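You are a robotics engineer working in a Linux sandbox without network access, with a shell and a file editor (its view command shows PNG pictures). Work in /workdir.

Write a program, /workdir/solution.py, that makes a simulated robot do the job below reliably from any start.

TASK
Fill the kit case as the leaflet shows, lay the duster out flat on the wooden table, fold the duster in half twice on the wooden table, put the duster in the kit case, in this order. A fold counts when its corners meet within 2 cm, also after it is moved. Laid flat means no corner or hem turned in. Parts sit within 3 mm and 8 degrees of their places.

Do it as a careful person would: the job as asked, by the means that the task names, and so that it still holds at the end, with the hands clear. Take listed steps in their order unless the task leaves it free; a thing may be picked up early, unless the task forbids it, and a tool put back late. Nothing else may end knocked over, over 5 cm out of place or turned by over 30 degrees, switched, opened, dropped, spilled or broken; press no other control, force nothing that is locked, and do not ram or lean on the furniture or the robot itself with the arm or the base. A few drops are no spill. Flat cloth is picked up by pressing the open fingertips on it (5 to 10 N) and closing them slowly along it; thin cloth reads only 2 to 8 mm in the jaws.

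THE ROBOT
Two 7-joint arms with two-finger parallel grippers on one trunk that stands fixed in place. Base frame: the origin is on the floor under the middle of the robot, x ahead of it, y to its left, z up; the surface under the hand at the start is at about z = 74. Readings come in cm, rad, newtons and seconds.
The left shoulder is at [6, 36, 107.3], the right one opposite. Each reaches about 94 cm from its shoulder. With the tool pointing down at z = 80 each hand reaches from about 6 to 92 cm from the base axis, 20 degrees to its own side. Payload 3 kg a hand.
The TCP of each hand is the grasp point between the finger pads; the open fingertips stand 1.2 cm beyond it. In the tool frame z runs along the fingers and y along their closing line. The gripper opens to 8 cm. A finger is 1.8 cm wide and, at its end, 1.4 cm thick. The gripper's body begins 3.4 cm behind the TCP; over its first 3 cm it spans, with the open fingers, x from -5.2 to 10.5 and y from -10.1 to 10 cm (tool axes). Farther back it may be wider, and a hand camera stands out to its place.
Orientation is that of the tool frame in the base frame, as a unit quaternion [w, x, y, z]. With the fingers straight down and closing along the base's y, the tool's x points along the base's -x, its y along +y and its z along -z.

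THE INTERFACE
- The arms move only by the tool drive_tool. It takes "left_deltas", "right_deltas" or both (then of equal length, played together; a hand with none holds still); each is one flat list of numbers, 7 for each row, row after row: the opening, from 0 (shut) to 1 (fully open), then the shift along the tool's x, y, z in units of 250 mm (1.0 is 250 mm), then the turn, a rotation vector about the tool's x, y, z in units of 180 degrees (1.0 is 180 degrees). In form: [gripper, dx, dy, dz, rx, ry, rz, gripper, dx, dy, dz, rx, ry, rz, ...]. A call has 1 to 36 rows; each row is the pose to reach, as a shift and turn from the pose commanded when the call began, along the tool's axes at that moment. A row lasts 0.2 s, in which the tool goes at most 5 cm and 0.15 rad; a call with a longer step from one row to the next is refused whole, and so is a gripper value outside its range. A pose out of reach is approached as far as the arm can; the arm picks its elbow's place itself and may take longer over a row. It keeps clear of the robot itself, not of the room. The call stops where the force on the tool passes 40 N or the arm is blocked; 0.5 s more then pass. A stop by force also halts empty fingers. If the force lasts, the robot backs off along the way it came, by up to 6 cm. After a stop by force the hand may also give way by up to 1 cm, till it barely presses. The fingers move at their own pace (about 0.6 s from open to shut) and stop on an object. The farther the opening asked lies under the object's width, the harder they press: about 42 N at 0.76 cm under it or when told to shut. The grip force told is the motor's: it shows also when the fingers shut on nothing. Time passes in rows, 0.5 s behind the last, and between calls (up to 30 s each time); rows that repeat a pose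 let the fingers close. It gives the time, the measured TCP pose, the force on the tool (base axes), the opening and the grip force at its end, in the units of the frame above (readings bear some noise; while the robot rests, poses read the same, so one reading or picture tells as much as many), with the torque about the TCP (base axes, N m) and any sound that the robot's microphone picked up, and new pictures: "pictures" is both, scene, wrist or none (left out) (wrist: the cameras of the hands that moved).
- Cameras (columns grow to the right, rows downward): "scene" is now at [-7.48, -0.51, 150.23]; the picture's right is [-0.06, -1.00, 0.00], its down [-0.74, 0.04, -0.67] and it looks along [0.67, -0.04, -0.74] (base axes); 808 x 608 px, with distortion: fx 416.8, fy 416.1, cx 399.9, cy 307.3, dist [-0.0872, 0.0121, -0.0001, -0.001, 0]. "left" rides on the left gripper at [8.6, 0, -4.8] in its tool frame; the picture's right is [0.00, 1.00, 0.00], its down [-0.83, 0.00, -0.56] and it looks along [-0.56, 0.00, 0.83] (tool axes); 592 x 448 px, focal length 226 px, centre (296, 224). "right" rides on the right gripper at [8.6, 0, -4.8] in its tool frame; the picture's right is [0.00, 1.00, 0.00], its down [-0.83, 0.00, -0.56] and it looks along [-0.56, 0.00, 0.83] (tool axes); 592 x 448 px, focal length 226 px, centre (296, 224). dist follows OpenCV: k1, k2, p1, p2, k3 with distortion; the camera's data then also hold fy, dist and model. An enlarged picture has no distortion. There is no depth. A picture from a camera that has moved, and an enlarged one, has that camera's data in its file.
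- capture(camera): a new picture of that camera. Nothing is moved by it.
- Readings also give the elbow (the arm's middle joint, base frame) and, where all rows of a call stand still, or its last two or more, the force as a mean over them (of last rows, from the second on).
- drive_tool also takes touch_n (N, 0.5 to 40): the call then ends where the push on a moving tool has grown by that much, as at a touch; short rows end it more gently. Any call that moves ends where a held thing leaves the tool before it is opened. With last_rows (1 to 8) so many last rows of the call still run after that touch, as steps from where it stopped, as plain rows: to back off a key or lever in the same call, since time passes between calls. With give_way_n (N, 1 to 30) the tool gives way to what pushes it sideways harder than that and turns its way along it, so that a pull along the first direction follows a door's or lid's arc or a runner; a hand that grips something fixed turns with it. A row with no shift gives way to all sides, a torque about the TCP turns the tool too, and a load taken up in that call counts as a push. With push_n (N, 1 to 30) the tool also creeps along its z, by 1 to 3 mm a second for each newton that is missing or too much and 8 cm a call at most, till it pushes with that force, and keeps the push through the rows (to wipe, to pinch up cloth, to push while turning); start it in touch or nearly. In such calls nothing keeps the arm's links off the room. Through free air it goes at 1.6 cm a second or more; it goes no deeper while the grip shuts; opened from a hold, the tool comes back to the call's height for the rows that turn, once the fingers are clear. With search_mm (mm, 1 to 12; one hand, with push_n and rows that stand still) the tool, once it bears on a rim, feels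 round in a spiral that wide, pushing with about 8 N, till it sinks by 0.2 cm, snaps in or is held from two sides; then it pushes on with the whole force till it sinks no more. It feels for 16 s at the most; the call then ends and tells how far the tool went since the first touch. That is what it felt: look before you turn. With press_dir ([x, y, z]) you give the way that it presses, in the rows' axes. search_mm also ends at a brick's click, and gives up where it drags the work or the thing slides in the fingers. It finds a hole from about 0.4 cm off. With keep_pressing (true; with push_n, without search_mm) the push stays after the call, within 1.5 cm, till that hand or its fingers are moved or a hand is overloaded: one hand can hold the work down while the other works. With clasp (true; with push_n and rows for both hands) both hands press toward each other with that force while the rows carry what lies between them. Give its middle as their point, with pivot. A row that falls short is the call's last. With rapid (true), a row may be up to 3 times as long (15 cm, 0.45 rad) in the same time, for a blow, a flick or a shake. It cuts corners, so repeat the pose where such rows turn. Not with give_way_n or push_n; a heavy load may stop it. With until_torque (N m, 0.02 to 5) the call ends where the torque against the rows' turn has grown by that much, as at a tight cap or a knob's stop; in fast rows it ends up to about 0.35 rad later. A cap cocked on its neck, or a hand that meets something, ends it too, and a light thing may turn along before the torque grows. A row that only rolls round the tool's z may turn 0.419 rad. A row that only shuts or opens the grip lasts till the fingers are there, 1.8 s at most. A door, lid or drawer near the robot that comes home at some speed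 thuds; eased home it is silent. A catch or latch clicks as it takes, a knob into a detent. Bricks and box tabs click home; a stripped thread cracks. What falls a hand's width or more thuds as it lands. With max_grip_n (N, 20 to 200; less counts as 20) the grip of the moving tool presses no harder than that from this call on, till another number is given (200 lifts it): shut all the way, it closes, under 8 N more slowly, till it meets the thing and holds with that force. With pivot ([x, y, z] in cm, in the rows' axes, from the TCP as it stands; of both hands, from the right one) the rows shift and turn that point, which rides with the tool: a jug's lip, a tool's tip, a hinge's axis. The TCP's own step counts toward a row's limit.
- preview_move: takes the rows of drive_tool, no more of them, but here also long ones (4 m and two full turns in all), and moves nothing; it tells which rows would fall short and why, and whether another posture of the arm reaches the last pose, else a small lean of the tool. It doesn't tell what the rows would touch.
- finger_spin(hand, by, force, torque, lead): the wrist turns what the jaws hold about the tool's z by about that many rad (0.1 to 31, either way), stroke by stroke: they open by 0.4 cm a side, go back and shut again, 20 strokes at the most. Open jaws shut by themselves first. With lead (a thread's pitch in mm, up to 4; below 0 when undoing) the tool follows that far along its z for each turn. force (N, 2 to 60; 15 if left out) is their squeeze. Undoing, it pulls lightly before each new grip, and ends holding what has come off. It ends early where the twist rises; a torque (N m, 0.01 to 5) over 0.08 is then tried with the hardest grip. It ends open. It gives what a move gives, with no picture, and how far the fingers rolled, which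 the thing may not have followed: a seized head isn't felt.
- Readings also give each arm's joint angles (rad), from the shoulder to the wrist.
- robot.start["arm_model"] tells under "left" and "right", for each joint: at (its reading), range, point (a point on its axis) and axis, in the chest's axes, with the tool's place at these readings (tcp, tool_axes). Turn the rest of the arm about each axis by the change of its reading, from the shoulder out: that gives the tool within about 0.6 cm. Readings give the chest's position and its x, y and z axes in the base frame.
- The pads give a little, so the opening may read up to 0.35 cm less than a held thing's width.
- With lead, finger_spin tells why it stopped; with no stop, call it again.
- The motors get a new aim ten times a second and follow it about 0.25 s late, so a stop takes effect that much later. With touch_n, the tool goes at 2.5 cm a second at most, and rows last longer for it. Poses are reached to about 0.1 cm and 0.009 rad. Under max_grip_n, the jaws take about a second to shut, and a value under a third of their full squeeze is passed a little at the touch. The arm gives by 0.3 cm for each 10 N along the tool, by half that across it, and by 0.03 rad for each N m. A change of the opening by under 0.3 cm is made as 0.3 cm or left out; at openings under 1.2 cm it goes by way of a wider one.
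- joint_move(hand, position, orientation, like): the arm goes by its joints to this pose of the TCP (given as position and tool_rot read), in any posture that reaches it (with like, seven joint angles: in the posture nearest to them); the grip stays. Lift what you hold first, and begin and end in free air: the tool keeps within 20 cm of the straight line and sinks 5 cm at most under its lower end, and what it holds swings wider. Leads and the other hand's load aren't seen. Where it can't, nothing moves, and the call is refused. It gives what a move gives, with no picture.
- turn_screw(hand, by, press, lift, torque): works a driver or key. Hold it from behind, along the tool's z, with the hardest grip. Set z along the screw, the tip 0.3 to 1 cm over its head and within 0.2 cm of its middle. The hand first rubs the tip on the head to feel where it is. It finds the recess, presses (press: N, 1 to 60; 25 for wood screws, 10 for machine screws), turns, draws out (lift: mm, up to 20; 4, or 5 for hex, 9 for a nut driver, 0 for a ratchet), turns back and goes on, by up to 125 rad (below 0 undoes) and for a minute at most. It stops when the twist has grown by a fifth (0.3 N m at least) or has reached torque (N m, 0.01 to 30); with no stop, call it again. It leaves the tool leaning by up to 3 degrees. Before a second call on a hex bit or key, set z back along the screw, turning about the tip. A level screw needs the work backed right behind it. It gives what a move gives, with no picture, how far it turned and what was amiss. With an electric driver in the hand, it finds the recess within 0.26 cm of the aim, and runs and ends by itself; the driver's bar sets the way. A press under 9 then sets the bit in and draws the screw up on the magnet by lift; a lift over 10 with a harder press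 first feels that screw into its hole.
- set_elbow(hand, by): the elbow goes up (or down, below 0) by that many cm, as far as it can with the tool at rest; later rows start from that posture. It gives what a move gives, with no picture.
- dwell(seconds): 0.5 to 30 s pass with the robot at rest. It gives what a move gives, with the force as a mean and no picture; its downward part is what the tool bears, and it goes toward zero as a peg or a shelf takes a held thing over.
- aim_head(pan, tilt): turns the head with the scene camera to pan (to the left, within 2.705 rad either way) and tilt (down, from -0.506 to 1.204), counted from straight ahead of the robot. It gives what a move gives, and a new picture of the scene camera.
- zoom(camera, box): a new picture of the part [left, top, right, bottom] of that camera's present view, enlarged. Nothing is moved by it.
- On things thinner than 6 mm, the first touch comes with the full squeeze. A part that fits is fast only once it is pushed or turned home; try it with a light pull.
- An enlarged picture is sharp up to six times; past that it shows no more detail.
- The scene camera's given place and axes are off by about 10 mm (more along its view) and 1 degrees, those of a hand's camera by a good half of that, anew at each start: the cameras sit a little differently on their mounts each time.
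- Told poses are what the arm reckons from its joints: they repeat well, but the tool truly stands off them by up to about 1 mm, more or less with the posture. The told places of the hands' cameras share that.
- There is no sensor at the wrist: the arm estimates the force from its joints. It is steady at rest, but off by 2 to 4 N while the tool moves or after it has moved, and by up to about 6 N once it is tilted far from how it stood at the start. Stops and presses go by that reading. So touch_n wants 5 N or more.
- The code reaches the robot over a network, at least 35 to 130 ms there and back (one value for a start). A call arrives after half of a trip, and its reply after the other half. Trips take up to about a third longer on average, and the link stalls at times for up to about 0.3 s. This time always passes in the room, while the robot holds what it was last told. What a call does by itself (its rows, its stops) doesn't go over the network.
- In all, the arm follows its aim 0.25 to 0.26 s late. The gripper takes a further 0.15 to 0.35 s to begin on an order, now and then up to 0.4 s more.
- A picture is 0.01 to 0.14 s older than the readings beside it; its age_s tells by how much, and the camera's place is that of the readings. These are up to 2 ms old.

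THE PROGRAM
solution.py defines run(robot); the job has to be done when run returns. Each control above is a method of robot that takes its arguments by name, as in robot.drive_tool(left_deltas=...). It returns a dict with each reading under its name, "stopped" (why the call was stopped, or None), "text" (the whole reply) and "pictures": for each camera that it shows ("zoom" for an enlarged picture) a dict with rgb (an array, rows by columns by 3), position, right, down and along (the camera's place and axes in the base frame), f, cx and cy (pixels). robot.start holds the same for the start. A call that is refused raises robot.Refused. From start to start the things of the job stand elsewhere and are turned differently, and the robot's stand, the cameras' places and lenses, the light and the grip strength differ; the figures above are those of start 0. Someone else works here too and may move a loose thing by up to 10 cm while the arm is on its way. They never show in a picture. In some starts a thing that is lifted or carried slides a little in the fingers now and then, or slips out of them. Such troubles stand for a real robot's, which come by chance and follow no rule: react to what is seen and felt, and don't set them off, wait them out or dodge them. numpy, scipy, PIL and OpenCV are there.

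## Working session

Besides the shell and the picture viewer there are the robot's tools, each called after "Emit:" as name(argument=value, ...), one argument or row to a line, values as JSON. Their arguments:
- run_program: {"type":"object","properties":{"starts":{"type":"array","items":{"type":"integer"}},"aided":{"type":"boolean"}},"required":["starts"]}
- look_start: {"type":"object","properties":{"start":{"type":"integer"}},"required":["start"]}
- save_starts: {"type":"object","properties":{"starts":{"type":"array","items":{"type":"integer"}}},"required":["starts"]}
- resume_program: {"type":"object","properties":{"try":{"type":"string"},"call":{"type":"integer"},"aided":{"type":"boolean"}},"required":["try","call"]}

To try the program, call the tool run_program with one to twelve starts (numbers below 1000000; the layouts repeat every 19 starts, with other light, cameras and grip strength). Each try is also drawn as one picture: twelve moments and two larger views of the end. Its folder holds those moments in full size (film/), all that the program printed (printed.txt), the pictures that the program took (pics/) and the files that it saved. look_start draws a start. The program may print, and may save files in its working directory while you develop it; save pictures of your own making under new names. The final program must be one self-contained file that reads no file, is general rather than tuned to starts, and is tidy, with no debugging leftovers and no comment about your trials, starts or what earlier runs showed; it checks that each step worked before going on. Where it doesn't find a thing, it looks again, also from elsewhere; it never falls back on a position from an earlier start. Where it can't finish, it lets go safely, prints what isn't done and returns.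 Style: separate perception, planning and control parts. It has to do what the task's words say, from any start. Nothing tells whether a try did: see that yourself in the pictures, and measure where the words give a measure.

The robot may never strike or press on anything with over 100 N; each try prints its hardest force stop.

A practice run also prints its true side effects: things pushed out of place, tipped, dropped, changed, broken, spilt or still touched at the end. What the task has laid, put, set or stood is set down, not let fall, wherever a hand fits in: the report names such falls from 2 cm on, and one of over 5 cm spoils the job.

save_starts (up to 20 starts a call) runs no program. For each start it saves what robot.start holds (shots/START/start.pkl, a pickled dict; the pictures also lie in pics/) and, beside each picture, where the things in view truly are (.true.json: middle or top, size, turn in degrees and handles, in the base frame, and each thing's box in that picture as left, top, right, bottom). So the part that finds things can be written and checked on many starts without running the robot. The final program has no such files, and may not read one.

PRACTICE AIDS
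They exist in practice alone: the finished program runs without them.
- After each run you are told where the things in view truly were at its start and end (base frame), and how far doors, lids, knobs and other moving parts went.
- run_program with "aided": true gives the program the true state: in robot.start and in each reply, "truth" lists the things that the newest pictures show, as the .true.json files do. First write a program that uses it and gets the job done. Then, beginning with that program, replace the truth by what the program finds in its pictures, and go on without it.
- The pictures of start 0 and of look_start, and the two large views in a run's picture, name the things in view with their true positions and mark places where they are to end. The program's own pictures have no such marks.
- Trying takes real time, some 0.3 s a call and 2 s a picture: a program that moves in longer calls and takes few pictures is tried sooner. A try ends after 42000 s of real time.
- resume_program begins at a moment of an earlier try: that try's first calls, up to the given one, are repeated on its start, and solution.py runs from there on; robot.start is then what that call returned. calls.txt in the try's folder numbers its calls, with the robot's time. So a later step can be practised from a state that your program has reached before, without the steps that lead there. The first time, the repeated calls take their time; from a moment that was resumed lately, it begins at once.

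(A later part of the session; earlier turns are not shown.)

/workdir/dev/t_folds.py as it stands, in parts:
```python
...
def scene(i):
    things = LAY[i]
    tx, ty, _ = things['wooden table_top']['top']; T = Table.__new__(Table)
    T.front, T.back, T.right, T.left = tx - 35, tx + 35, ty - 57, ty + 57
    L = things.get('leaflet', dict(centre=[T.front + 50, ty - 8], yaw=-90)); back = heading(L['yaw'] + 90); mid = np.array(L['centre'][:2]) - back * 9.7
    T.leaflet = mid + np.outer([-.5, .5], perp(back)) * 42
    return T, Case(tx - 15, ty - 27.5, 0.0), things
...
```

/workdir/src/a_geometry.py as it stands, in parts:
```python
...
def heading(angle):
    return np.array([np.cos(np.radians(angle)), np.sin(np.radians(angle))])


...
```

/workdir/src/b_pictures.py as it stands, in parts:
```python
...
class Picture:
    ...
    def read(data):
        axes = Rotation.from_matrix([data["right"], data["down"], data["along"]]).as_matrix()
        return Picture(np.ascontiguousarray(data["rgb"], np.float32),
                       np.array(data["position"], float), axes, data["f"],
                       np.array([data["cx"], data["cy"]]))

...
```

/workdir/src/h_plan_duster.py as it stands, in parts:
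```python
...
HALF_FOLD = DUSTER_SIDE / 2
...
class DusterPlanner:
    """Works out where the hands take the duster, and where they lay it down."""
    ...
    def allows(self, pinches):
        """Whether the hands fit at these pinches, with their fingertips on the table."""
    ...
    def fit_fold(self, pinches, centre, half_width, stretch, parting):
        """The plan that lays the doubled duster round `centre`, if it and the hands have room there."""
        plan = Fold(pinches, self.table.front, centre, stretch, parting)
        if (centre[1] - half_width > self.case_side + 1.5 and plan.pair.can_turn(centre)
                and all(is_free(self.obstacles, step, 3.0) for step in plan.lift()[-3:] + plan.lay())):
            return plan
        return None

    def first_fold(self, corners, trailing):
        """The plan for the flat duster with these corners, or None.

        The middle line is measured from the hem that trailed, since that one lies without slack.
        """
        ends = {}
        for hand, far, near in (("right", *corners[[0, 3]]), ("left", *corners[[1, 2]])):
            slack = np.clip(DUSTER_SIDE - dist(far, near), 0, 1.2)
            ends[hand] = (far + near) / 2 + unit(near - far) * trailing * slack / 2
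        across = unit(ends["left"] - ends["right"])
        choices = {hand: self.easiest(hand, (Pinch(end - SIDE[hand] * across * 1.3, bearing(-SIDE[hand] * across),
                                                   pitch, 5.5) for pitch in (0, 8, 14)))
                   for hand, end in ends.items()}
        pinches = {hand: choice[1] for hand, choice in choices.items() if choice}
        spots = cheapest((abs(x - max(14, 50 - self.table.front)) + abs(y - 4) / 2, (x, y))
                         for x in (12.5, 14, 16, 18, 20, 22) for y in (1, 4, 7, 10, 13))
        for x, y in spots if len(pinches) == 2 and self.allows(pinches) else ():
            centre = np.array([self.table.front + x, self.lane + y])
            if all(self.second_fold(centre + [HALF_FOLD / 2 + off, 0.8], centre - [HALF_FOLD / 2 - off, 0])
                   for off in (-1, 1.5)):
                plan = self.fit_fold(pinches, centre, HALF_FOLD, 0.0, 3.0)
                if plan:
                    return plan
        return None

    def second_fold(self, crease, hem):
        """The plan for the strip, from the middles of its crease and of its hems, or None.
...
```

```bash
cd /workdir && cat src/a_geometry.py src/e_sheet.py src/g_room.py
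```

```text
"""Fill the cleaning kit, lay the duster flat, fold it twice and put it in the case.

Lengths are in cm, angles in degrees, and places in the robot's base frame.
The file has four parts: geometry, perception, planning and control.
"""
import contextlib
import copy
import itertools

import cv2
import numpy as np
from scipy import ndimage, optimize, spatial
from scipy.spatial.transform import Rotation

# =====================================================================================
# Geometry
# =====================================================================================

TABLE_Z = 74.0
FINGERTIP = 1.2                      # the fingertips' reach beyond the TCP
HANDS = ("left", "right")
SIDE = {"left": 1.0, "right": -1.0}
UP = np.array([0.0, 0.0, 1.0])


def unit(v):
    v = np.asarray(v, float)
    return v / max(np.linalg.norm(v), 1e-9)


def dist(a, b):
    return float(np.linalg.norm(np.asarray(a, float) - np.asarray(b, float)))


def at(point, z):
    """The point with the same x and y at height z."""
    return np.array([point[0], point[1], z], float)


def bearing(v):
    return float(np.degrees(np.arctan2(v[1], v[0])))


def heading(angle):
    return np.array([np.cos(np.radians(angle)), np.sin(np.radians(angle))])


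def perp(v):
    return np.array([-v[1], v[0]], float)


def wrap(angle, period=360.0):
    return (angle + period / 2) % period - period / 2


def about(axis, angle):
    return Rotation.from_rotvec(unit(axis) * np.radians(angle)).as_matrix()


def turn_between(a, b):
    return Rotation.from_matrix(a.T @ b).as_rotvec()


def continued(before, turn):
    """The rotation vector `turn`, told the long way round if that goes on from `before`."""
    return min(turn, turn - 2 * np.pi * unit(turn), key=lambda other: dist(other, before))


class Pose:
    """The place and attitude of a tool.

    With no pitch and roll the fingers point down and the hand's camera looks toward the
    bearing `yaw`; the fingers close across that bearing. A positive pitch leans the hand
    away from its camera's side, and roll leans it along its closing line.
    """
    DOWN = np.diag([-1.0, 1.0, -1.0])

    def __init__(self, position, yaw=0.0, pitch=0.0, roll=0.0):
        self.position = np.array(position, float)
        self.angles = np.array([yaw, pitch, roll], float)
        self.yaw = float(yaw)
        self.axes = Rotation.from_euler("ZYX", self.angles, degrees=True).as_matrix() @ self.DOWN

    @staticmethod
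    def from_axes(position, axes):
        return Pose(position, *Rotation.from_matrix(axes @ Pose.DOWN).as_euler("ZYX", degrees=True))

    @staticmethod
    def read(reply, hand):
        w, x, y, z = reply[hand + "_tool_rot"]
        return Pose.from_axes(reply[hand + "_position"], Rotation.from_quat([x, y, z, w]).as_matrix())

    def moved_to(self, position):
        return Pose(position, *self.angles)

    def shifted(self, shift):
        return self.moved_to(self.position + shift)

    def raised_to(self, z):
        return self.moved_to(at(self.position, z))

    def turned(self, axis, angle):
        return Pose.from_axes(self.position, about(axis, angle) @ self.axes)

    def toward(self, other, share):
        return Pose(self.position + (other.position - self.position) * share,
                    *(self.angles + (other.angles - self.angles) * share))

    def place(self, local):
        return self.position + np.asarray(local, float) @ self.axes.T


DUSTER_SIDE = 33.3
OUTLINE_STEP = 0.25


class Tip:
    """A convex corner of the duster's outline; `crisp` if two hems lie flat and meet in it."""

    def __init__(self, index, place, angle, inward, runs=(0.0, 0.0), crisp=False):
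        self.index, self.place, self.angle, self.inward = index, place, angle, inward
        self.runs, self.crisp = runs, crisp


class Sheet:
    """The duster's outline as it is seen from above."""

    def __init__(self, plan, threshold):
        self.low, self.cell = plan.low, plan.cell
        blue = cv2.GaussianBlur(blueness(plan.rgb), (0, 0), 1) * plan.seen
        mask = ndimage.binary_opening(blue > threshold, iterations=2)
        mask = ndimage.binary_fill_holes(largest_patch(mask, blue > 0.33))
        self.area = mask.sum() * self.cell ** 2
        self.found = self.area > 60
        if not self.found:
            return
        self.cut = not ndimage.binary_erosion(plan.seen, iterations=3)[mask].all()
        self.middle = plan.places[mask].mean(0)
        self.inside = self.cell * np.where(mask, ndimage.distance_transform_edt(mask) - 0.5,
                                           0.5 - ndimage.distance_transform_edt(~mask))
        self.outline = self.trace(mask)
        self.tips = self.find_tips()

    def trace(self, mask):
        """Evenly spaced points round the mask, counter-clockwise."""
        contours = cv2.findContours(np.uint8(mask), cv2.RETR_EXTERNAL, cv2.CHAIN_APPROX_NONE)[0]
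        ring = self.low + self.cell * max(contours, key=len)[:, 0, ::-1]
        if cv2.contourArea(np.float32(ring), True) < 0:
            ring = ring[::-1]
        ring = ndimage.uniform_filter1d(ring, 3, axis=0, mode="wrap")
        way = np.r_[0, np.cumsum(np.linalg.norm(np.diff(ring, axis=0), axis=1))]
        steps = np.arange(0, way[-1], OUTLINE_STEP)
        return np.stack([np.interp(steps, way, ring[:, k]) for k in (0, 1)], 1)

    def depth(self, points):
        """How far points lie inside the outline."""
        cells = (np.asarray(points, float)[..., :2] - self.low) / self.cell
        return ndimage.map_coordinates(self.inside, np.moveaxis(np.atleast_2d(cells), -1, 0),
                                       order=1, cval=-9.0)

    def stretch(self, first, count):
        return self.outline[(first + np.sign(count) * np.arange(abs(count) + 1)) % len(self.outline)]

    @staticmethod
    def bulge(line):
        """How far a stretch of the outline strays from its chord."""
        return float(np.abs((line - line[0]) @ perp(unit(line[-1] - line[0]))).max())

    def straight_run(self, index, way):
        count = 8
        while count < 150 and self.bulge(self.stretch(index, way * (count + 4))) < 0.8:
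            count += 4
        return count * OUTLINE_STEP

    def find_tips(self, span=12):
        ahead, behind = (np.roll(self.outline, k, 0) - self.outline for k in (-span, span))
        angles = np.degrees(np.arctan2(behind[:, 1], behind[:, 0])
                            - np.arctan2(ahead[:, 1], ahead[:, 0])) % 360
        sharpest = ndimage.minimum_filter1d(angles, 2 * span + 1, mode="wrap")
        return [Tip(i, self.outline[i], angles[i], heading(bearing(ahead[i]) + angles[i] / 2),
                    (self.straight_run(i, -1), self.straight_run(i, 1)), self.is_crisp(i))
                for i in np.flatnonzero((angles == sharpest) & (angles < 140))]

    def is_crisp(self, index):
        sides = [self.stretch(index + 4 * way, 28 * way) for way in (-1, 1)]
        ways = [unit(side[-6:].mean(0) - side[:6].mean(0)) for side in sides]
        across = [side @ perp(way) for side, way in zip(sides, ways)]
        if max(np.abs(values - values.mean()).max() for values in across) > 0.19 or abs(
                ways[0] @ ways[1]) > 0.3:
            return False
        apex = np.linalg.solve([perp(way) for way in ways], [values.mean() for values in across])
        return dist(apex, self.outline[index]) < 0.55

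    def tip_near(self, point):
        return min(self.tips, key=lambda tip: dist(tip.place, point[:2]))

    def tip_at(self, index):
        """Any point of the outline, treated as a tip."""
        index %= len(self.outline)
        along = unit(self.stretch(index, 8)[-1] - self.stretch(index, -8)[-1])
        return Tip(index, self.outline[index], 180.0, perp(along))

    def quadrilateral(self):
        """The corners of the four straight lines that most of the outline follows.

        They run counter-clockwise from the far right one.
        """
        box = cv2.boxPoints(cv2.minAreaRect(np.float32(self.outline)))
        angles = wrap(bearing(box[1] - box[0]), 90) + np.array([0.0, 90, 180, 270])
        offsets = (self.outline @ heading(angles)).max(0)
        for _ in range(3):
            side = (self.outline @ heading(angles) - offsets).argmax(1)
            fit = optimize.least_squares(
                lambda q: np.r_[(self.outline * heading(q[4:][side]).T).sum(1) - q[side],
                                (q[4:] - angles) / 20],
                [*offsets, *angles], loss="soft_l1", f_scale=0.2).x
            offsets, angles = fit[:4], fit[4:]
        return np.array([np.linalg.solve(heading(angles[[k - 1, k]]).T, offsets[[k - 1, k]])
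                         for k in range(4)])

    def sides(self):
        corners = self.quadrilateral()
        return np.linalg.norm(corners - np.roll(corners, 1, 0), axis=1)

    def shortfall(self):
        """How far the outline falls short of the duster's full spread, at its worst."""
        corners = self.quadrilateral()
        rim = np.linspace(corners, np.roll(corners, 1, 0), 20).reshape(-1, 2)
        return float(max(-self.depth(rim).min(), (DUSTER_SIDE - self.sides().min()) * 0.6))

    def reach(self, start, way):
        """How far the outline lies from a point inside it, in the direction `way`."""
        lengths = np.arange(0, 50, 0.05)
        return float(lengths[np.argmax(self.depth(start + np.outer(lengths, way)) < 0)])

    def middle_line(self):
        """For the duster folded once, its hems toward the robot: the middles of its crease and hems.

        None if the outline isn't that of a half.
        """
        corners, sides = self.quadrilateral(), self.sides()
        if np.abs(sides[1::2] - DUSTER_SIDE).max() > 1.5 or np.abs(sides[::2] - DUSTER_SIDE / 2).max() > 1.6:
            return None
        crease, hem = corners[:2].mean(0), corners[2:].mean(0)
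        out = unit(hem - crease)
        beyond = min(self.reach(hem - out * 4 + perp(out) * aside, out) for aside in (-4.6, 4.6)) - 4
        return crease, hem + out * beyond

    def is_quarter(self):
        """Whether the outline is that of the duster neatly folded twice."""
        return bool(np.all(np.abs(self.sides() - DUSTER_SIDE / 2) < 1.6))


# =====================================================================================
# Planning
# =====================================================================================
# A step is a dict that gives a pose for one hand or for both.

SHOULDER = {hand: np.array([6.0, 36.0 * SIDE[hand], 107.3]) for hand in HANDS}
WRIST_MIDDLE = {"left": -50.0, "right": 45.0}    # the middle of each wrist's range of yaw
FULL_OPENING = 8.0
SILL_DEPTH, SILL_HEIGHTS = 2.8, (99.4, 103.6)


def box_points(low, high, spacing=1.2):
    """Points all over the faces of a box."""
    ticks = [np.linspace(a, b, int(np.ceil((b - a) / spacing)) + 1) for a, b in zip(low, high)]
    points = np.stack(np.meshgrid(*ticks), -1).reshape(-1, 3)
    return points[np.any((points == low) | (points == high), axis=1)]


HAND_BODY = np.vstack([
    box_points((-2.3, -10.2, -5.0), (2.3, 10.2, -3.4)),
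    box_points((-3.2, -10.2, -10.2), (3.2, 10.2, -5.0)),
    box_points((-2.6, -10.2, -15.0), (2.6, 10.2, -10.2), 2.4),
    box_points((-5.2, -2.0, -8.6), (-2.0, 2.0, -4.4)),
    box_points((3.0, -1.7, -7.6), (11.0, 1.7, -3.4)),
    [[5 * np.cos(a), 5 * np.sin(a), z] for a in np.arange(0, 6.2, 0.4) for z in range(-26, -10, 3)]])
FINGER = np.vstack([box_points((-0.9, 0.0, -1.0), (0.9, 1.4, FINGERTIP), 0.5),
                    box_points((-1.05, 0.6, -3.4), (1.05, 2.5, -1.0), 0.6)])


def finger_points(opening):
    finger = FINGER + [0, opening / 2, 0]
    return np.vstack([finger, finger * [1, -1, 1]])


def resting(pose, opening, z):
    """The pose, raised or lowered so that the fingers reach down to z."""
    return pose.shifted(UP * (z - pose.place(finger_points(opening))[:, 2].min()))


def wrist_turn(hand, pose):
    """The pose's yaw, counted from the middle of the wrist's range."""
    return wrap(pose.yaw - bearing(pose.position - SHOULDER[hand]) - WRIST_MIDDLE[hand])


def unwound(hand, pose):
    """The same pose, its yaw told as the wrist reaches it."""
    middle = bearing(pose.position - SHOULDER[hand]) + WRIST_MIDDLE[hand]
    return Pose(pose.position, middle + wrist_turn(hand, pose), *pose.angles[1:])


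def arm_stretch(hand, pose):
    """The distance from the shoulder to the wrist: 20 with the arm folded, 72 with it straight."""
    x, y, z = (pose.place([0, 0, -20.7]) - SHOULDER[hand]) @ pose.axes
    return float(np.hypot(np.hypot(x, y) - 8.8, z))


def arm_joints(hand, pose):
    """The places of the elbow when it is up, of the wrist, and of the top of the hand."""
    shoulder, top = SHOULDER[hand], pose.place([0, 0, -20.7])
    inward = (shoulder - top) @ pose.axes
    wrist = top + pose.axes[:, :2] @ unit(inward[:2]) * 8.8
    way, length = unit(wrist - shoulder), min(dist(wrist, shoulder), 71.9)
    along = (32.7 ** 2 - 39.3 ** 2 + length ** 2) / (2 * length)
    elbow = shoulder + way * along + unit(UP - way * way[2]) * np.sqrt(max(32.7 ** 2 - along ** 2, 0))
    return elbow, wrist, top


def wrist_bend(hand, pose):
    """The angle between the forearm and the fingers. Under 14 the wrist locks, and the arm moves roughly."""
    elbow, wrist, top = arm_joints(hand, pose)
    outward, fingers = at(unit((top - SHOULDER[hand])[:2]), 0), pose.axes[:, 2]
    steeper = np.subtract(*(bearing([-way[2], way @ outward]) for way in (wrist - elbow, fingers))) - 12.1
    return float(np.hypot(max(steeper, 0), np.degrees(np.arcsin(fingers @ np.cross(UP, outward)))))


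def strain(hand, pose):
    """How awkward a pose is for the arm: 0 when it is easy, a few when it is barely possible."""
    return ((wrist_turn(hand, pose) / 140) ** 4 + max(arm_stretch(hand, pose) - 66, 0) / 3
            + max(19 - wrist_bend(hand, pose), 0) / 6)


def reaches(hand, pose):
    return 23 < arm_stretch(hand, pose) < 70.5 and abs(wrist_turn(hand, pose)) < 152


def pulled_into_reach(hand, pose):
    """The pose, shifted toward the shoulder as far as the arm needs."""
    back = at(unit((SHOULDER[hand] - pose.position)[:2]), 0)
    while arm_stretch(hand, pose) > 69 and dist(pose.position[:2], SHOULDER[hand][:2]) > 40:
        pose = pose.shifted(back)
    return pose


def leaned_into_reach(hand, pose):
    """The pose, leaning toward the shoulder or away from it as far as the arm needs."""
    axis = np.cross(UP, SHOULDER[hand] - pose.position) * np.sign(arm_stretch(hand, pose) - 45)
    for lean in range(0, 37, 2):
        leaned = pose.turned(axis, lean)
        if 24.5 < arm_stretch(hand, leaned) < 69 and wrist_bend(hand, leaned) > 15:
            break
    return leaned


def interpolated(start, steps, length, turn):
    """Steps from `start` on that are at most `length` cm and `turn` degrees apart."""
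    fine = []
    for step in steps:
        legs = {hand: (unwound(hand, start[hand]), unwound(hand, step.get(hand, start[hand])))
                for hand in start}
        count = 1 + int(max(max(dist(a.position, b.position) / length,
                                (0.3 * np.abs(a.angles - b.angles).sum()
                                 + 0.7 * dist(a.angles, b.angles)) / turn) for a, b in legs.values()))
        fine += [{hand: a.toward(b, (k + 1) / count) for hand, (a, b) in legs.items()}
                 for k in range(count)]
        start = fine[-1]
    return fine


class Solid:
    """A convex obstacle, given by points on its faces and their outward normals."""

    def __init__(self, faces):
        self.normals = np.array([unit(normal) for _, normal in faces])
        self.offsets = np.array([point @ unit(normal) for point, normal in faces])

    @staticmethod
    def box(middle, half, axes):
        return Solid([(middle + sign * axes[:, k] * half[k], sign * axes[:, k])
                      for k in range(3) for sign in (-1, 1)])

    def distance(self, points):
        return float((points @ self.normals.T - self.offsets).max(1).min())


class Post:
    """An upright cylinder as an obstacle."""

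    def __init__(self, place, radius, top):
        self.place, self.radius, self.top = np.array(place[:2], float), radius, top

    def distance(self, points):
        out = np.linalg.norm(points[:, :2] - self.place, axis=1) - self.radius
        return float(np.maximum(out, points[:, 2] - self.top).min())


def fixtures(table):
    """The leaflet, and the wall with its window sill that runs along the table's right edge."""
    right, left = (at(end, TABLE_Z) for end in table.leaflet)
    along = unit(left - right)
    back = np.cross(along, UP)
    face = -back * np.cos(np.radians(LEAFLET_LEAN)) + UP * np.sin(np.radians(LEAFLET_LEAN))
    leaflet = Solid([(right, face), (right, -along), (left, along),
                     (right + back * LEAFLET_DEPTH, back), (right + UP * LEAFLET_HEIGHT, UP)])
    wall = Solid([(np.array([0, table.right, 0]), [0, 1, 0])])
    sill = Solid([(np.array([0, table.right + SILL_DEPTH, 0]), [0, 1, 0]),
                  (UP * SILL_HEIGHTS[0], -UP), (UP * SILL_HEIGHTS[1], UP)])
    return [leaflet, wall, sill]


def case_solids(case):
    """The case's three free walls and its rack."""
    (x, y), rim = CASE_HALF - 0.2, RIM_Z - TABLE_Z
    boxes = [((-x, 0), (0.3, y, rim)), ((0, y), (x, 0.3, rim)), ((0, -y), (x, 0.3, rim)),
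             ((RACK_LOW + RACK_HIGH) / 2, (*(RACK_HIGH - RACK_LOW) / 2 + 0.4, RACK_Z - TABLE_Z))]
    return [Solid.box(case.place(middle, TABLE_Z), half, about(UP, case.yaw)) for middle, half in boxes]


def clearance(obstacles, pose, opening):
    """How near a hand comes to the obstacles, or its body to the table."""
    body = pose.place(HAND_BODY)
    points = np.vstack([body, pose.place(finger_points(opening))])
    return min([body[:, 2].min() - TABLE_Z] + [obstacle.distance(points) for obstacle in obstacles])


def arm_line(hand, pose):
    """Points along the forearm and the wrist."""
    elbow, wrist, top = arm_joints(hand, pose)
    return np.vstack([np.linspace(elbow, wrist, 12), np.linspace(wrist, top, 3),
                      pose.place([[0, 0, z] for z in (-25, -15)])])


def arms_gap(step):
    """The room left between the two arms."""
    lines = [arm_line(hand, step[hand]) for hand in HANDS]
    left, right = (step[hand].place(HAND_BODY[::3]) for hand in HANDS)
    return float(min(spatial.distance.cdist(*lines).min() - 13,
                     spatial.distance.cdist(left, right).min() - 0.5,
                     spatial.distance.cdist(left, lines[1]).min() - 7,
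                     spatial.distance.cdist(right, lines[0]).min() - 7))


def is_free(obstacles, step, opening=0.0):
    """Whether the hands reach a step, clear of the room and of each other."""
    return (all(reaches(hand, pose) and clearance(obstacles, pose, opening) > 0.5
                for hand, pose in step.items()) and (len(step) < 2 or arms_gap(step) > 1.0))
```

```bash
cd /workdir && cat src/k_arms.py src/m_place.py; cat dev/work.py dev/d1.py dev/t_folds.py dev/build.sh
```

```text
# =====================================================================================
# Control
# =====================================================================================

class Unfinished(Exception):
    """A part of the job can't be done."""


class Arms:
    """Moves the hands through steps in the base frame and keeps the latest readings."""
    ROWS, ROW_TURN = 36, 7.2

    def __init__(self, robot):
        self.robot = robot
        self.readings = dict(robot.start)
        self.opening = {hand: self.width(hand) for hand in HANDS}
        self.obstacles = []
        self.stopped = None

    def pose(self, hand):
        return unwound(hand, Pose.read(self.readings, hand))

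    def poses(self, hands=HANDS):
        return {hand: self.pose(hand) for hand in hands}

    def width(self, hand):
        return self.readings[hand + "_gripper_width"]

    def force(self, hand):
        return np.array(self.readings[hand + "_ft_force"])

    def is_at(self, step):
        return all(dist(self.pose(hand).position, pose.position) < 1.2
                   and np.linalg.norm(turn_between(self.pose(hand).axes, pose.axes)) < 0.06
                   for hand, pose in step.items())

    def deltas(self, rows, openings):
        """The robot's form of steps, each with an opening for every hand."""
        deltas = {}
        for hand, now in self.poses(rows[0]).items():
            turn, deltas[hand + "_deltas"] = np.zeros(3), []
            for row, opening in zip(rows, openings):
                turn = continued(turn, turn_between(now.axes, row[hand].axes))
                deltas[hand + "_deltas"] += map(float, (
                    np.clip(opening[hand] / FULL_OPENING, 0, 1),
                    *(row[hand].position - now.position) @ now.axes / 25, *turn / np.pi))
        return deltas

    def send(self, rows, openings, **options):
        """Drives through short steps in one call; True unless it is stopped."""
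        self.readings.update(self.robot.drive_tool(pictures="none", **self.deltas(rows, openings), **options))
        self.opening.update(openings[-1])
        self.stopped = self.readings["stopped"]
        return not self.stopped

    def move(self, *steps, pace=4.5, opening=None, **options):
        """Takes the hands through steps, `pace` cm a row; True if they arrive.

        The jaws go to `opening`, which may be a dict with a value for each hand.
        """
        hands = [hand for hand in HANDS if any(hand in step for step in steps)]
        for hand in hands:
            self.lift_elbow(hand)
        grip = {hand: self.opening[hand] if opening is None else opening for hand in hands}
        if isinstance(opening, dict):
            grip = {hand: opening[hand] for hand in hands}
        rows = interpolated(self.poses(hands), steps, pace, self.ROW_TURN)
        batches = (rows[first:first + self.ROWS] for first in range(0, len(rows), self.ROWS))
        return all(self.send(batch, [grip] * len(batch), **options) and self.is_at(batch[-1])
                   for batch in batches)

    def can_follow(self, steps):
        """Whether the way through these steps is clear of the room, and the robot can take it."""
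        samples = interpolated(self.poses(), steps, 3.0, 10.0)[1:]
        moving = {hand for step in steps for hand in step}
        if any(arms_gap(step) < 0.5 or min(clearance(self.obstacles, step[hand], 0.0) for hand in moving) < 0.2
               for step in samples):
            return False
        rows = interpolated(self.poses(), steps, 40.0, 70.0)[:self.ROWS]
        try:
            reply = self.robot.preview_move(**self.deltas(rows, [self.opening] * len(rows)))
        except self.robot.Refused:
            return False
        return "fall short" not in reply["text"]

    def travel(self, goal, onward=(), opening=None):
        """Takes hands through free air to a step, one first if need be, provided they can go onward."""
        routes = [[goal]] + [[{hand: goal[hand]}, goal] for hand in goal if len(goal) > 1]
        route = next((route for route in routes if self.can_follow([*route, *onward])), None)
        return route is not None and self.move(*route, opening=opening)

    def lift_elbow(self, hand):
        """Brings an elbow back up that has wandered aside, so that it stays clear of the room."""
        pose = self.pose(hand)
        aside = perp(unit((pose.place([0, 0, -20.7]) - SHOULDER[hand])[:2]))
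        if pose.position[2] > 81 and abs((self.readings[hand + "_elbow"] - SHOULDER[hand])[:2] @ aside) > 9:
            with contextlib.suppress(self.robot.Refused):
                self.readings.update(self.robot.set_elbow(hand=hand, by=20))

    def is_tangled(self, hand):
        """Whether the upper arm or the forearm has rolled far from where it is with the elbow up."""
        joints = self.readings[hand + "_joint angles"]
        return max(abs(joints[2]), abs(joints[4])) > 1.2

    def untangle(self, hand, pose):
        """Takes an arm by its joints to a pose, with the elbow up and the wrist unwound."""
        azimuth = np.radians(bearing(pose.position - SHOULDER[hand])) * -SIDE[hand]
        roll = azimuth + np.radians(unwound(hand, pose).yaw) * SIDE[hand]
        x, y, z, w = Rotation.from_matrix(pose.axes).as_quat()
        with contextlib.suppress(self.robot.Refused):
            self.readings.update(self.robot.joint_move(
                hand=hand, position=pose.position.tolist(), orientation=[w, x, y, z],
                like=[azimuth, -0.5, 0.0, 2.5, 0.0, 1.1, roll]))

    def jaws(self, hands, opening, rows=1, **options):
        """Opens or shuts the fingers, evenly over so many rows."""
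        return self.send([self.poses(hands)] * rows,
                         [{hand: self.opening[hand] + (opening - self.opening[hand]) * (k + 1) / rows
                           for hand in hands} for k in range(rows)], **options)

    def shift(self, hands, shift, **options):
        return self.move({hand: self.pose(hand).shifted(shift) for hand in hands}, **options)

    def rise(self, hands, z, **options):
        """Lifts those hands straight up that are lower than z."""
        low = {hand: leaned_into_reach(hand, pose.raised_to(z)) for hand, pose in self.poses(hands).items()
               if pose.position[2] < z - 0.5}
        return not low or self.move(low, **options)


class Eyes:
    """Takes pictures with the hands' cameras, corrected for their mounts and colour casts."""

    def __init__(self, robot):
        self.robot = robot
        self.mount = {hand: np.zeros(6) for hand in HANDS}
        self.gains = {}

    def corrected(self, hand, data):
        picture = Picture.read(data).remounted(self.mount[hand])
        return picture.tinted(self.gains.setdefault(hand, wood_gains(picture)))

    def look(self, hand):
        return self.corrected(hand, self.robot.capture(camera=hand)["pictures"][hand])

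    def enlarge(self, hand, picture, points, margin):
        """An enlarged picture of the points and their surroundings, which the present `picture` shows."""
        around = np.vstack([points + at(heading(angle) * margin * 1.4, 0) for angle in range(45, 360, 90)])
        return self.corrected(hand, self.robot.zoom(camera=hand, box=picture.box_round(around))["pictures"]["zoom"])


class Workplace:
    """The robot at its table: surveys it, and takes the hands about it."""
    LOOKOUTS = ((40, -34), (52, -18), (50, -48))
    RACK_VIEWS = {"right": ((-4, 2, 94, 0, 10), (-6, -2, 100, 70, 10), (-6, 3, 100, -80, 10)),
                  "left": ((-12, 20, 104, -30, 0), (-8, 24, 108, -90, 0), (-6, 24, 104, -140, 0))}
    CASE_VIEWS = ((6, -6, -90), (-3, -11, 0), (16, -6, -60), (-3, 16, 0), (-12, 0, -90))

    def __init__(self, robot):
        self.arms, self.eyes = Arms(robot), Eyes(robot)
        self.case = self.table = None

    # ---- getting about

    def park(self, hand):
        """A pose in which a hand is out of the other's way and view."""
        if hand == "left":
            return Pose((34, 42, 112))
        return Pose((28, -42 if self.case is None else self.case.middle[1] - 13, 114))

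    def make_room_for(self, hand):
        other = HANDS[1 - HANDS.index(hand)]
        if not self.arms.is_at({other: self.park(other)}):
            self.go({other: self.park(other)})

    def go(self, goal, onward=(), opening=None):
        """Takes hands to a step by a free way: directly, from above, or from their parking places."""
        arms = self.arms
        over = {hand: leaned_into_reach(hand, pose.raised_to(max(pose.position[2], 104)))
                for hand, pose in goal.items()}
        arms.rise(goal, min(88, *(pose.position[2] for pose in goal.values())))
        if arms.travel(goal, onward, opening):
            return True
        for retreat in (False, True):
            arms.rise(goal, 104)
            for hand in goal if retreat else ():
                arms.travel({hand: self.park(hand)})
                arms.untangle(hand, self.park(hand))
            if arms.travel(over, [goal, *onward], opening) and arms.move(goal):
                return True
        return False

    def approach(self, step, opening, height=84):
        """Takes open hands down on a step from above."""
        above, near = ({hand: pose.raised_to(z(pose)) for hand, pose in step.items()}
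                       for z in (lambda pose: height, lambda pose: pose.position[2] + 2.5))
        return (self.go(above, [step], opening) and self.arms.move(near, pace=3.0)
                and self.arms.move(step, pace=1.3))

    def hop(self, goal, opening=None):
        """Takes the right hand over the things on the table to a pose; True if it arrives."""
        start, middle = self.arms.pose("right"), self.case.place([-3, -4])
        for height in (94, 104):
            up, down = ([leaned_into_reach("right", higher) for higher in climb(
                self.table, pose, height - pose.position[2]) if pose.position[2] < height] for pose in (start, goal))
            leaving, coming = (leaned_into_reach("right", pose.moved_to(at(middle, height))) for pose in (start, goal))
            for detour in ([], [leaving], [coming], [leaving, coming]):
                steps = [{"right": pose} for pose in (*up, *detour, *down[::-1], goal)]
                if self.arms.can_follow(steps):
                    return self.arms.move(*steps, opening=opening)
        return False

    # ---- surveying

    def case_views(self):
        """Pictures of the case and its surroundings, from one side after another."""
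        for x, y, yaw in self.CASE_VIEWS:
            if self.hop(pulled_into_reach("right", Pose(self.case.place([x, y], 109), yaw, 5)), FULL_OPENING):
                yield self.eyes.look("right")

    def remeasure_case(self, picture, empty):
        """Takes up the place of the case from a picture; False if that doesn't show it."""
        rough, match = match_outline(picture.above_fingers(), self.case)
        case = match > 0.55 and refine_case(self.eyes.enlarge("right", picture, rough.rack_corners(), 1.0), rough, empty)
        self.case = case or self.case
        return bool(case)

    def find_case(self):
        for x, y in self.LOOKOUTS:
            self.go({"left": self.park("left"), "right": Pose((x, y, 114))})
            case, match = match_rack(self.eyes.look("right"), (x - 5, y - 41), (x + 60, y + 34),
                                     0.25, range(-30, 31, 5))
            if match > 0.7:
                return case
        raise Unfinished("the kit case can't be found")

    def overview(self):
        """Pictures of the whole table from both hands."""
        x, y = self.case.middle
        self.go({"left": Pose((x - 3, y + 45, 116), 0, 5),
                 "right": pulled_into_reach("right", Pose((x, y + 3, 112), 0, 10))})
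        return {hand: self.eyes.look(hand) for hand in HANDS}

    def rack_views(self, hand):
        """Traced pictures of the empty rack from several sides."""
        views = []
        self.make_room_for(hand)
        for x, y, z, yaw, pitch in self.RACK_VIEWS[hand]:
            pose = Pose(self.case.place([ROW_X + x, y], z), yaw, pitch)
            self.arms.move({hand: pulled_into_reach(hand, pose)})
            views.append(self.rack_view(hand, self.eyes.look(hand)))
        return views

    def rack_view(self, hand, picture):
        picture = self.eyes.enlarge(hand, picture, self.case.rack_corners(), 2.0)
        return picture, trace_rack(picture, self.case)

    def survey(self):
        """Finds the case and the table, and how the cameras sit on the hands."""
        for _ in range(3):
            self.eyes.mount = {hand: np.zeros(6) for hand in HANDS}
            self.case = self.find_case()
            overview = self.overview()
            views = {"right": [self.rack_view("right", overview["right"])] + self.rack_views("right"),
                     "left": self.rack_views("left")}
            views = {hand: [view for view in views[hand] if view[1]] for hand in HANDS}
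            if len(views["right"]) < 3 or len(views["left"]) < 2:
                continue
            right, self.case, misfit = calibrate(views["right"], self.case)
            left, _, other_misfit = calibrate(views["left"], self.case, fixed=True)
            self.eyes.mount = {"left": left, "right": right}
            self.table = Table([overview[hand].remounted(self.eyes.mount[hand]) for hand in HANDS])
            if self.table.found and max(misfit, other_misfit) < 0.04:
                self.arms.obstacles = fixtures(self.table) + case_solids(self.case)
                return
        raise Unfinished("the table and the case can't be measured")
def mismatch():
    c = np.array(TRUTH['duster']['own_corners'])
    return np.array([[dist(a, b) for b in c] for a in c])[np.triu_indices(4, 1)].round(1)
def variant_rng(robot):
    return np.random.default_rng(int(robot.start['pictures']['scene']['rgb'][::37, ::41].astype(int).sum()))
class Logged(DusterWork):
    tag = 'x'
    def sheet_in(s, picture, z):
        s.pictures = getattr(s, 'pictures', [])[-1:] + [picture]
        return super().sheet_in(picture, z)
    def look(s, z=TABLE_Z + 0.2):
        sheet = super().look(z); t = s.table
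        show_sheet(s, sheet, Plan(s.pictures[0], (t.front - 5, t.right), (t.back, t.left), 74.2, .125), s.tag)
        keep(f'look{COUNT[0]:02d}', dict(picture=raw(s.pictures[1]), truth=TRUTH.get('duster'), table=vars(s.table), tag=s.tag, case=(*s.place.case.middle, s.place.case.yaw), mount=s.eyes.mount))
        if s.tag.startswith('fold'): log('FOLDED', s.tag, sheet.sides().round(1), round(sheet.area), TRUTH.get('duster') and mismatch())
        else: log('  hems', [(round(float(c), 1), a.place.round(1).tolist(), b.place.round(1).tolist()) for c, a, b in sorted(hems(sheet), key=lambda h: h[0])[:3]])
        return sheet
    def pinch(s, pinches, more=0.0, in_turn=False):
        mark(s, *[p.pose for p in pinches.values()]); ok = super().pinch(pinches, more, in_turn)
        log('PINCH' if ok else 'NOPINCH', s.tag, more, {h: s.arms.width(h) for h in pinches}, [(p.opening, p.push, p.pose.angles.round().astype(int).tolist(), round(wrist_bend(h, p.pose)), s.arms.readings[h + '_joint angles'][5]) for h, p in pinches.items()])
        return ok
    def drag_out(s, *a):
        s.tag = 'drag'; return super().drag_out(*a)
    def spread(s, plan):
        s.tag = 'toward' if plan.way < 0 else 'away'; return super().spread(plan)
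    def fold(s, plan, in_turn=False):
        s.tag = 'fold2' if in_turn else 'fold1'; log('PLAN', s.tag, plan and plan.centre); return super().fold(plan, in_turn)
    def stow(s, square):
        s.tag = 'stow'; return super().stow(square)
    def carry(s, steps, pace):
        ok = super().carry(steps, pace)
        if not ok: log('CARRYFAIL')
        return ok
def tray_look(work, tag):
    case = work.place.case; c = case.place(TRAY_MIDDLE)
    work.place.go({'right': leaned_into_reach('right', Pose((c[0] - 2, c[1], 102), 0, 25))}, opening=8)
    pic = work.eyes.look('right'); pic = work.eyes.enlarge('right', pic, case.place(TRAY_MIDDLE + TRAY_HALF * np.array([[1, 1], [1, -1], [-1, 1], [-1, -1]]), 75), 2)
    keep('tray', dict(picture=raw(pic), truth=TRUTH.get('duster'), case=(*case.middle, case.yaw)))
    plan = Plan(pic, c[:2] - 13, c[:2] + 13, 75, .0625); cv2.imwrite('top_99_tray.jpg', np.uint8(np.clip(plan.rgb[::-1, ::-1, ::-1], 0, 255)))
    if TRUTH.get('duster'): log('FOLDED tray', mismatch(), (np.array(TRUTH['duster']['own_corners']) - at(c, 74)).round(1).tolist(), TRUTH['duster']['top_z'])
class Trial(Logged):
    def run(s):
        for _ in range(2):
            square = s.fold_twice(s.lay_flat())
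            if square and s.stow(square): return tray_look(s, 'tray')
    def lay_flat(s):
        s.flattening = True; plan = super().lay_flat(); s.flattening = False; return plan
    def look(s, z=TABLE_Z + 0.2):
        if s.flattening and s.arms.readings['time'] > 520: raise Unfinished('time')
        return super().look(z)
def run(robot):
    robot = Spy(robot)
    try:
        place = Workplace(robot); place.survey(); log('SURVEY', robot.time); Trial(place).run(); print('done')
    except Unfinished as e: print('unfinished', e)
    except Exception: log(traceback.format_exc()); print('crashed')
import sys, json, glob, time
exec(''.join(open(f).read() for f in sorted(glob.glob('src/*.py'))))
np.set_printoptions(precision=1, suppress=True, linewidth=200)
import pickle
LAY = pickle.load(open('dev/layouts.pkl', 'rb'))
def scene(i):
    things = LAY[i]
    tx, ty, _ = things['wooden table_top']['top']; T = Table.__new__(Table)
    T.front, T.back, T.right, T.left = tx - 35, tx + 35, ty - 57, ty + 57
    L = things.get('leaflet', dict(centre=[T.front + 50, ty - 8], yaw=-90)); back = heading(L['yaw'] + 90); mid = np.array(L['centre'][:2]) - back * 9.7
    T.leaflet = mid + np.outer([-.5, .5], perp(back)) * 42
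    return T, Case(tx - 15, ty - 27.5, 0.0), things
if __name__ == '__main__':
  for i in range(19):
    T, case, _ = scene(i); P = DusterPlanner(T, case); t = time.time()
    c = np.array([T.front + 19.5, P.lane]) + np.array([[1, -1], [1, 1], [-1, 1], [-1, -1]]) * 16.65
    f1 = P.first_fold(c); out = [i, T.front, T.right + 57]
    if f1:
        f2 = P.second_fold(f1.centre + [8.3, 0], f1.centre - [8.3, 0])
        lean = lambda f: [int(np.degrees(np.arcsin(-s[h].axes[0, 2]))) for s in f.lay()[:5:2] for h in ['right']]
        out += [f1.centre - [T.front, P.lane], lean(f1), f2.centre - [T.front, P.lane], lean(f2), round(arms_gap(poses_of(f2.pinches)), 1), round(min(arms_gap(s) for s in f2.lift()), 1)]
        pinch = Pinch(f2.centre + [-6.3, 6.3], -45, 0, 8, 0); lift, lay = P.stow(pinch)
        out += [P.allows({'right': pinch}), [int(s['right'].angles[1]) for s in lift + lay], all(reaches('right', s['right']) for s in lift + lay), round(min(clearance(P.obstacles, s['right'], 4.5) for s in lift + lay), 1)]
    print(*out, round(time.time() - t, 1))
#!/bin/bash
# build.sh tail.py... : the program's parts plus the harness and an experiment
cd /workdir; cat src/*.py dev/spy.py "$@" > solution.py; python3 -m py_compile solution.py && wc -l solution.py
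```

```bash
cd /workdir && sed -i 's/f1 = P.first_fold(c);/f1 = P.first_fold(c, 1.0);/' dev/t_folds.py && python3 dev/t_folds.py; cat dev/t_replay.py; cat dev/brief.py
```

```text
0 35.0 -6.5 [14.  4.] [72, 72, 59] [15.  2.] [68, 64, 47] 5.7 5.2 True [24, 45, 50, 50, 50, 45, 30, 10, 6] True 0.0 0.3
1 35.0 -16.5 [14.  4.] [72, 72, 59] [15.  2.] [68, 64, 47] 5.7 5.2 True [24, 45, 50, 50, 50, 45, 30, 10, 4] True 0.1 0.3
import pickle, glob, time, sys
exec(''.join(open(f).read() for f in sorted(glob.glob('src/*.py'))))
np.set_printoptions(precision=1, suppress=True, linewidth=200)
def load(f):
    D = pickle.load(open(f, 'rb')); T = Table.__new__(Table); vars(T).update(D['table']); p = D['picture']
    pic = Picture(np.float32(p['rgb']), p['position'], p['axes'], p['f'], p['centre'])
    return D, T, pic, Sheet(Plan(pic, (T.front - 5, T.right), (T.back, T.left), 74.2, .125))
if __name__ == '__main__':
  for f in sorted(glob.glob('runs/008_start[035]/look0[3-6].pkl')):
    D, T, pic, s = load(f); H = hems(s); t0 = time.time(); out = None
    if H:
        _, a, b = H[0]
        ch = {h: [pinch_choices(h, s, T, fixtures(T), t, bearing(b.place - a.place)) for t in (a, b)] for h in HANDS}
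        pp = pair_pinches(ch, np.array([T.front + 18, 5]))
        out = pp and [(p.shut.position[:2], p.pose.angles[:2]) for p in pp.values()] + [round(arms_gap(pp['left'].shut, pp['right'].shut), 1)]
    print(f[9:], round(s.area), round(shortfall(s), 1), out, round(time.time() - t0, 1))
import sys,glob,re
run=sys.argv[1]
for d in sorted(glob.glob(f'runs/{run}_*'),key=lambda d:int(d.split('start')[1].split('_')[0])):
    if len(sys.argv)>2 and d.split('start')[1] not in sys.argv[2:]: continue
    out=[]
    for l in open(d+'/log.txt'):
        if l.startswith('LOOK'):
            m=re.search(r'LOOK (\d+) .* area (\d+) short (\S+)',l); out.append(f"[{m[1]}:{m[2]}"+(f"/{m[3]}" if int(m[2])>950 else '')+"]")
        elif l.startswith('PINCH'):
            w=re.findall(r"'(l|r)\w+': ([\d.]+)",l); out.append(l.split()[1][:2]+l.split()[1][4:5].strip('abcdefghijklmnopqrstuvwxyz')+':'+','.join(a+b.lstrip('0') for a,b in w))
        elif l.startswith('FOLDED'): out.append('{'+re.sub(r'\s+',' ',l[7:].strip()).split('[[')[0]+'}')
        elif l.startswith('CARRYFAIL'): out.append('CF')
        elif l.startswith('NOPINCH'): out.append('NP')
        elif l.startswith('   PREVIEW'): out.append('pv')
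        elif l.startswith('   REFUSED'): out.append('REF')
        elif l.startswith('Traceback'): out.append('CRASH')
        elif 'joint_move' in l: out.append('jm')
        elif 'STOP' in l and 'touch_n' not in l: out.append('!'+l.split('STOP')[1].split(':')[1][:30].strip()+'!')
    print(d.split('start')[1],' '.join(o for o in out if o))Traceback (most recent call last):
  File "/workdir/dev/t_folds.py", line 21, in <module>
    out += [f1.centre - [T.front, P.lane], lean(f1), f2.centre - [T.front, P.lane], lean(f2), round(arms_gap(poses_of(f2.pinches)), 1), round(min(arms_gap(s) for s in f2.lift()), 1)]
                                                     ^^^^^^^^^
AttributeError: 'NoneType' object has no attribute 'centre'
```

```bash
cd /workdir && cat > dev/t_f2.py <<'EOF'
import sys
sys.argv=['x']
exec(open('dev/t_folds.py').read().split("if __name__")[0])
for i in [0,2,3,5,7,15,17]:
    T, case, _ = scene(i); P = DusterPlanner(T, case)
    c = np.array([T.front + 19.5, P.lane]) + np.array([[1, -1], [1, 1], [-1, 1], [-1, -1]]) * 16.65
    f1 = P.first_fold(c, 1.0)
    print(i, T.front, P.lane, f1 and f1.centre - [T.front, P.lane], T.leaflet.round(0).tolist())
    if not f1: continue
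    for dy in (-2,-1,0,1,2):
        row=[]
        for dx in (-2,-1,0,1,2):
            s=''
            for turn in (-4,0,4):
                cen=f1.centre+[dx,dy]
                f2=P.second_fold(cen+heading(turn)*8.3, cen-heading(turn)*8.3)
                s+='#' if f2 else '.'
            row.append(s)
        print('   ',dy,row)
EOF
python3 dev/t_f2.py
```

```text
0 35.0 0.0 [14.  4.] [[77.0, -36.0], [79.0, 6.0]]
    -2 ['###', '###', '###', '###', '###']
    -1 ['###', '###', '###', '###', '###']
    0 ['###', '###', '###', '###', '###']
    1 ['###', '###', '###', '###', '###']
    2 ['###', '###', '###', '###', '###']
2 30.0 0.0 [20.  7.] [[71.0, -37.0], [67.0, 5.0]]
    -2 ['###', '###', '...', '...', '...']
    -1 ['###', '###', '..#', '..#', '...']
    0 ['###', '###', '..#', '..#', '..#']
    1 ['###', '###', '.##', '.##', '.##']
    2 ['###', '###', '###', '###', '###']
3 40.0 1.8000000000000007 [14.  4.] [[77.0, -18.0], [87.0, 23.0]]
    -2 ['###', '###', '###', '###', '###']
    -1 ['###', '###', '###', '###', '###']
    0 ['###', '###', '###', '###', '###']
    1 ['###', '###', '###', '###', '###']
    2 ['###', '###', '###', '###', '###']
5 30.0 0.0 [20.  4.] [[79.0, -60.0], [67.0, -19.0]]
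    -2 ['###', '###', '###', '###', '###']
    -1 ['###', '###', '###', '###', '###']
    0 ['###', '###', '###', '###', '###']
    1 ['###', '###', '###', '###', '###']
    2 ['###', '###', '###', '###', '###']
7 45.0 0.0 [14.  4.] [[91.0, -29.0], [89.0, 12.0]]
    -2 ['###', '###', '##.', '##.', '##.']
    -1 ['###', '###', '###', '##.', '##.']
    0 ['###', '###', '###', '##.', '##.']
    1 ['###', '###', '###', '##.', '##.']
    2 ['###', '###', '###', '##.', '##.']
15 25.0 0.0 [18.  4.] [[70.0, -28.0], [62.0, 13.0]]
    -2 ['###', '###', '###', '###', '###']
    -1 ['###', '###', '###', '###', '###']
    0 ['###', '###', '###', '###', '###']
    1 ['###', '###', '###', '###', '###']
    2 ['###', '###', '###', '###', '###']
17 25.0 0.0 [22.  4.] [[66.0, -43.0], [73.0, -1.0]]
    -2 ['###', '###', '###', '###', '###']
    -1 ['###', '###', '###', '###', '###']
    0 ['###', '###', '###', '###', '###']
    1 ['###', '###', '###', '###', '###']
    2 ['###', '###', '###', '###', '###']
```

```bash
cd /workdir && python3 - <<'EOF'
p='src/h_plan_duster.py'; s=open(p).read()
old=s[s.index("        for x, y in spots if len(pinches) == 2"):s.index("                plan = self.fit_fold(pinches, centre, HALF_FOLD, 0.0, 3.0)")]
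new='''        if len(pinches) < 2 or not self.allows(pinches):
            return None
        for margin, (x, y) in itertools.product((2.0, 0.8), spots):
            centre, half = np.array([self.table.front + x, self.lane + y]), np.array([HALF_FOLD / 2, 0])
            if all(self.second_fold(centre + off + half, centre + off - half)
                   for off in margin * np.array([[1, -1], [1, 0.6], [-0.6, 0]])):
'''
s=s.replace(old,new); open(p,'w').write(s)
EOF
python3 dev/t_folds.py; python3 dev/t_f2.py | grep -v "###', '###', '###', '###', '###"
```

```text
0 35.0 -6.5 [14.  4.] [72, 72, 59] [15.  2.] [68, 64, 47] 5.7 5.2 True [24, 45, 50, 50, 50, 45, 30, 10, 6] True 0.0 0.3
1 35.0 -16.5 [14.  4.] [72, 72, 59] [15.  2.] [68, 64, 47] 5.7 5.2 True [24, 45, 50, 50, 50, 45, 30, 10, 4] True 0.1 0.3
2 30.0 -11.5 [20. 10.] [70, 70, 56] [15.  2.] [72, 64, 47] 6.2 6.2 True [24, 45, 50, 50, 50, 45, 30, 10, 6] True -0.2 0.3
3 40.0 -1.5 [14.  4.] [72, 72, 59] [15.  2.] [64, 64, 47] 4.6 4.4 True [24, 45, 50, 50, 50, 45, 30, 10, 4] True 0.2 0.3
4 30.0 -11.5 [18.  4.] [70, 70, 56] [15.  2.] [72, 64, 47] 6.0 5.5 True [24, 45, 50, 50, 50, 45, 30, 10, 6] True -0.2 0.3
5 30.0 -21.5 [20.  4.] [70, 70, 56] [15.  2.] [72, 64, 47] 5.5 5.0 True [24, 45, 50, 50, 50, 45, 30, 10, 4] True -0.1 0.3
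6 40.0 -1.5 [14.  4.] [72, 72, 59] [15.  2.] [64, 64, 47] 4.6 4.4 True [24, 45, 50, 50, 50, 45, 30, 10, 4] True 0.2 0.3
7 45.0 -6.5 [14.  4.] [72, 72, 57] [15.  2.] [64, 64, 47] 2.8 2.8 True [24, 45, 50, 50, 50, 45, 30, 10, 2] True 0.3 0.3
8 30.0 -1.5 [20.  7.] [70, 70, 56] [15.  2.] [72, 64, 47] 6.0 5.9 True [24, 45, 50, 50, 50, 45, 30, 10, 8] True -0.0 0.7
9 40.0 -6.5 [14.  4.] [72, 72, 59] [15.  2.] [64, 64, 47] 4.3 4.0 True [24, 45, 50, 50, 50, 45, 30, 10, 4] True 0.2 0.3
10 35.0 -6.5 [14.  4.] [72, 72, 59] [15.  2.] [68, 64, 47] 5.7 5.2 True [24, 45, 50, 50, 50, 45, 30, 10, 6] True 0.0 0.3
11 35.0 -11.5 [14.  4.] [72, 72, 59] [15.  2.] [68, 64, 47] 5.7 5.2 True [24, 45, 50, 50, 50, 45, 30, 10, 6] True -0.0 0.3
12 30.0 -11.5 [18.  4.] [70, 70, 56] [15.  2.] [72, 64, 47] 6.0 5.5 True [24, 45, 50, 50, 50, 45, 30, 10, 6] True -0.2 0.4
13 30.0 -21.5 [20.  4.] [70, 70, 56] [15.  2.] [72, 64, 47] 5.5 5.0 True [24, 45, 50, 50, 50, 45, 30, 10, 4] True -0.1 0.4
14 40.0 -1.5 [14.  4.] [72, 72, 59] [15.  2.] [64, 64, 47] 4.6 4.4 True [24, 45, 50, 50, 50, 45, 30, 10, 4] True 0.2 0.4
15 25.0 -6.5 [18.  4.] [70, 70, 56] [15.  2.] [73, 68, 48] 6.7 5.5 True [24, 45, 50, 50, 50, 45, 30, 12, 9] True -0.2 0.5
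16 40.0 -1.5 [14.  4.] [72, 72, 59] [15.  2.] [64, 64, 47] 4.6 4.4 True [24, 45, 50, 50, 50, 45, 30, 10, 4] True 0.2 0.3
17 25.0 -16.5 [22.  4.] [70, 70, 56] [15.  2.] [73, 68, 48] 6.3 5.5 True [24, 45, 50, 50, 50, 45, 30, 11, 6] True -0.3 0.4
18 40.0 -1.5 [14.  4.] [72, 72, 59] [15.  2.] [64, 64, 47] 4.6 4.4 True [24, 45, 50, 50, 50, 45, 30, 10, 4] True 0.2 0.3
0 35.0 0.0 [14.  4.] [[77.0, -36.0], [79.0, 6.0]]
2 30.0 0.0 [20. 10.] [[71.0, -37.0], [67.0, 5.0]]
    -2 ['###', '###', '.##', '.##', '.##']
3 40.0 1.8000000000000007 [14.  4.] [[77.0, -18.0], [87.0, 23.0]]
5 30.0 0.0 [20.  4.] [[79.0, -60.0], [67.0, -19.0]]
7 45.0 0.0 [14.  4.] [[91.0, -29.0], [89.0, 12.0]]
    -2 ['###', '###', '##.', '##.', '##.']
    -1 ['###', '###', '###', '##.', '##.']
    0 ['###', '###', '###', '##.', '##.']
    1 ['###', '###', '###', '##.', '##.']
    2 ['###', '###', '###', '##.', '##.']
15 25.0 0.0 [18.  4.] [[70.0, -28.0], [62.0, 13.0]]
17 25.0 0.0 [22.  4.] [[66.0, -43.0], [73.0, -1.0]]
```

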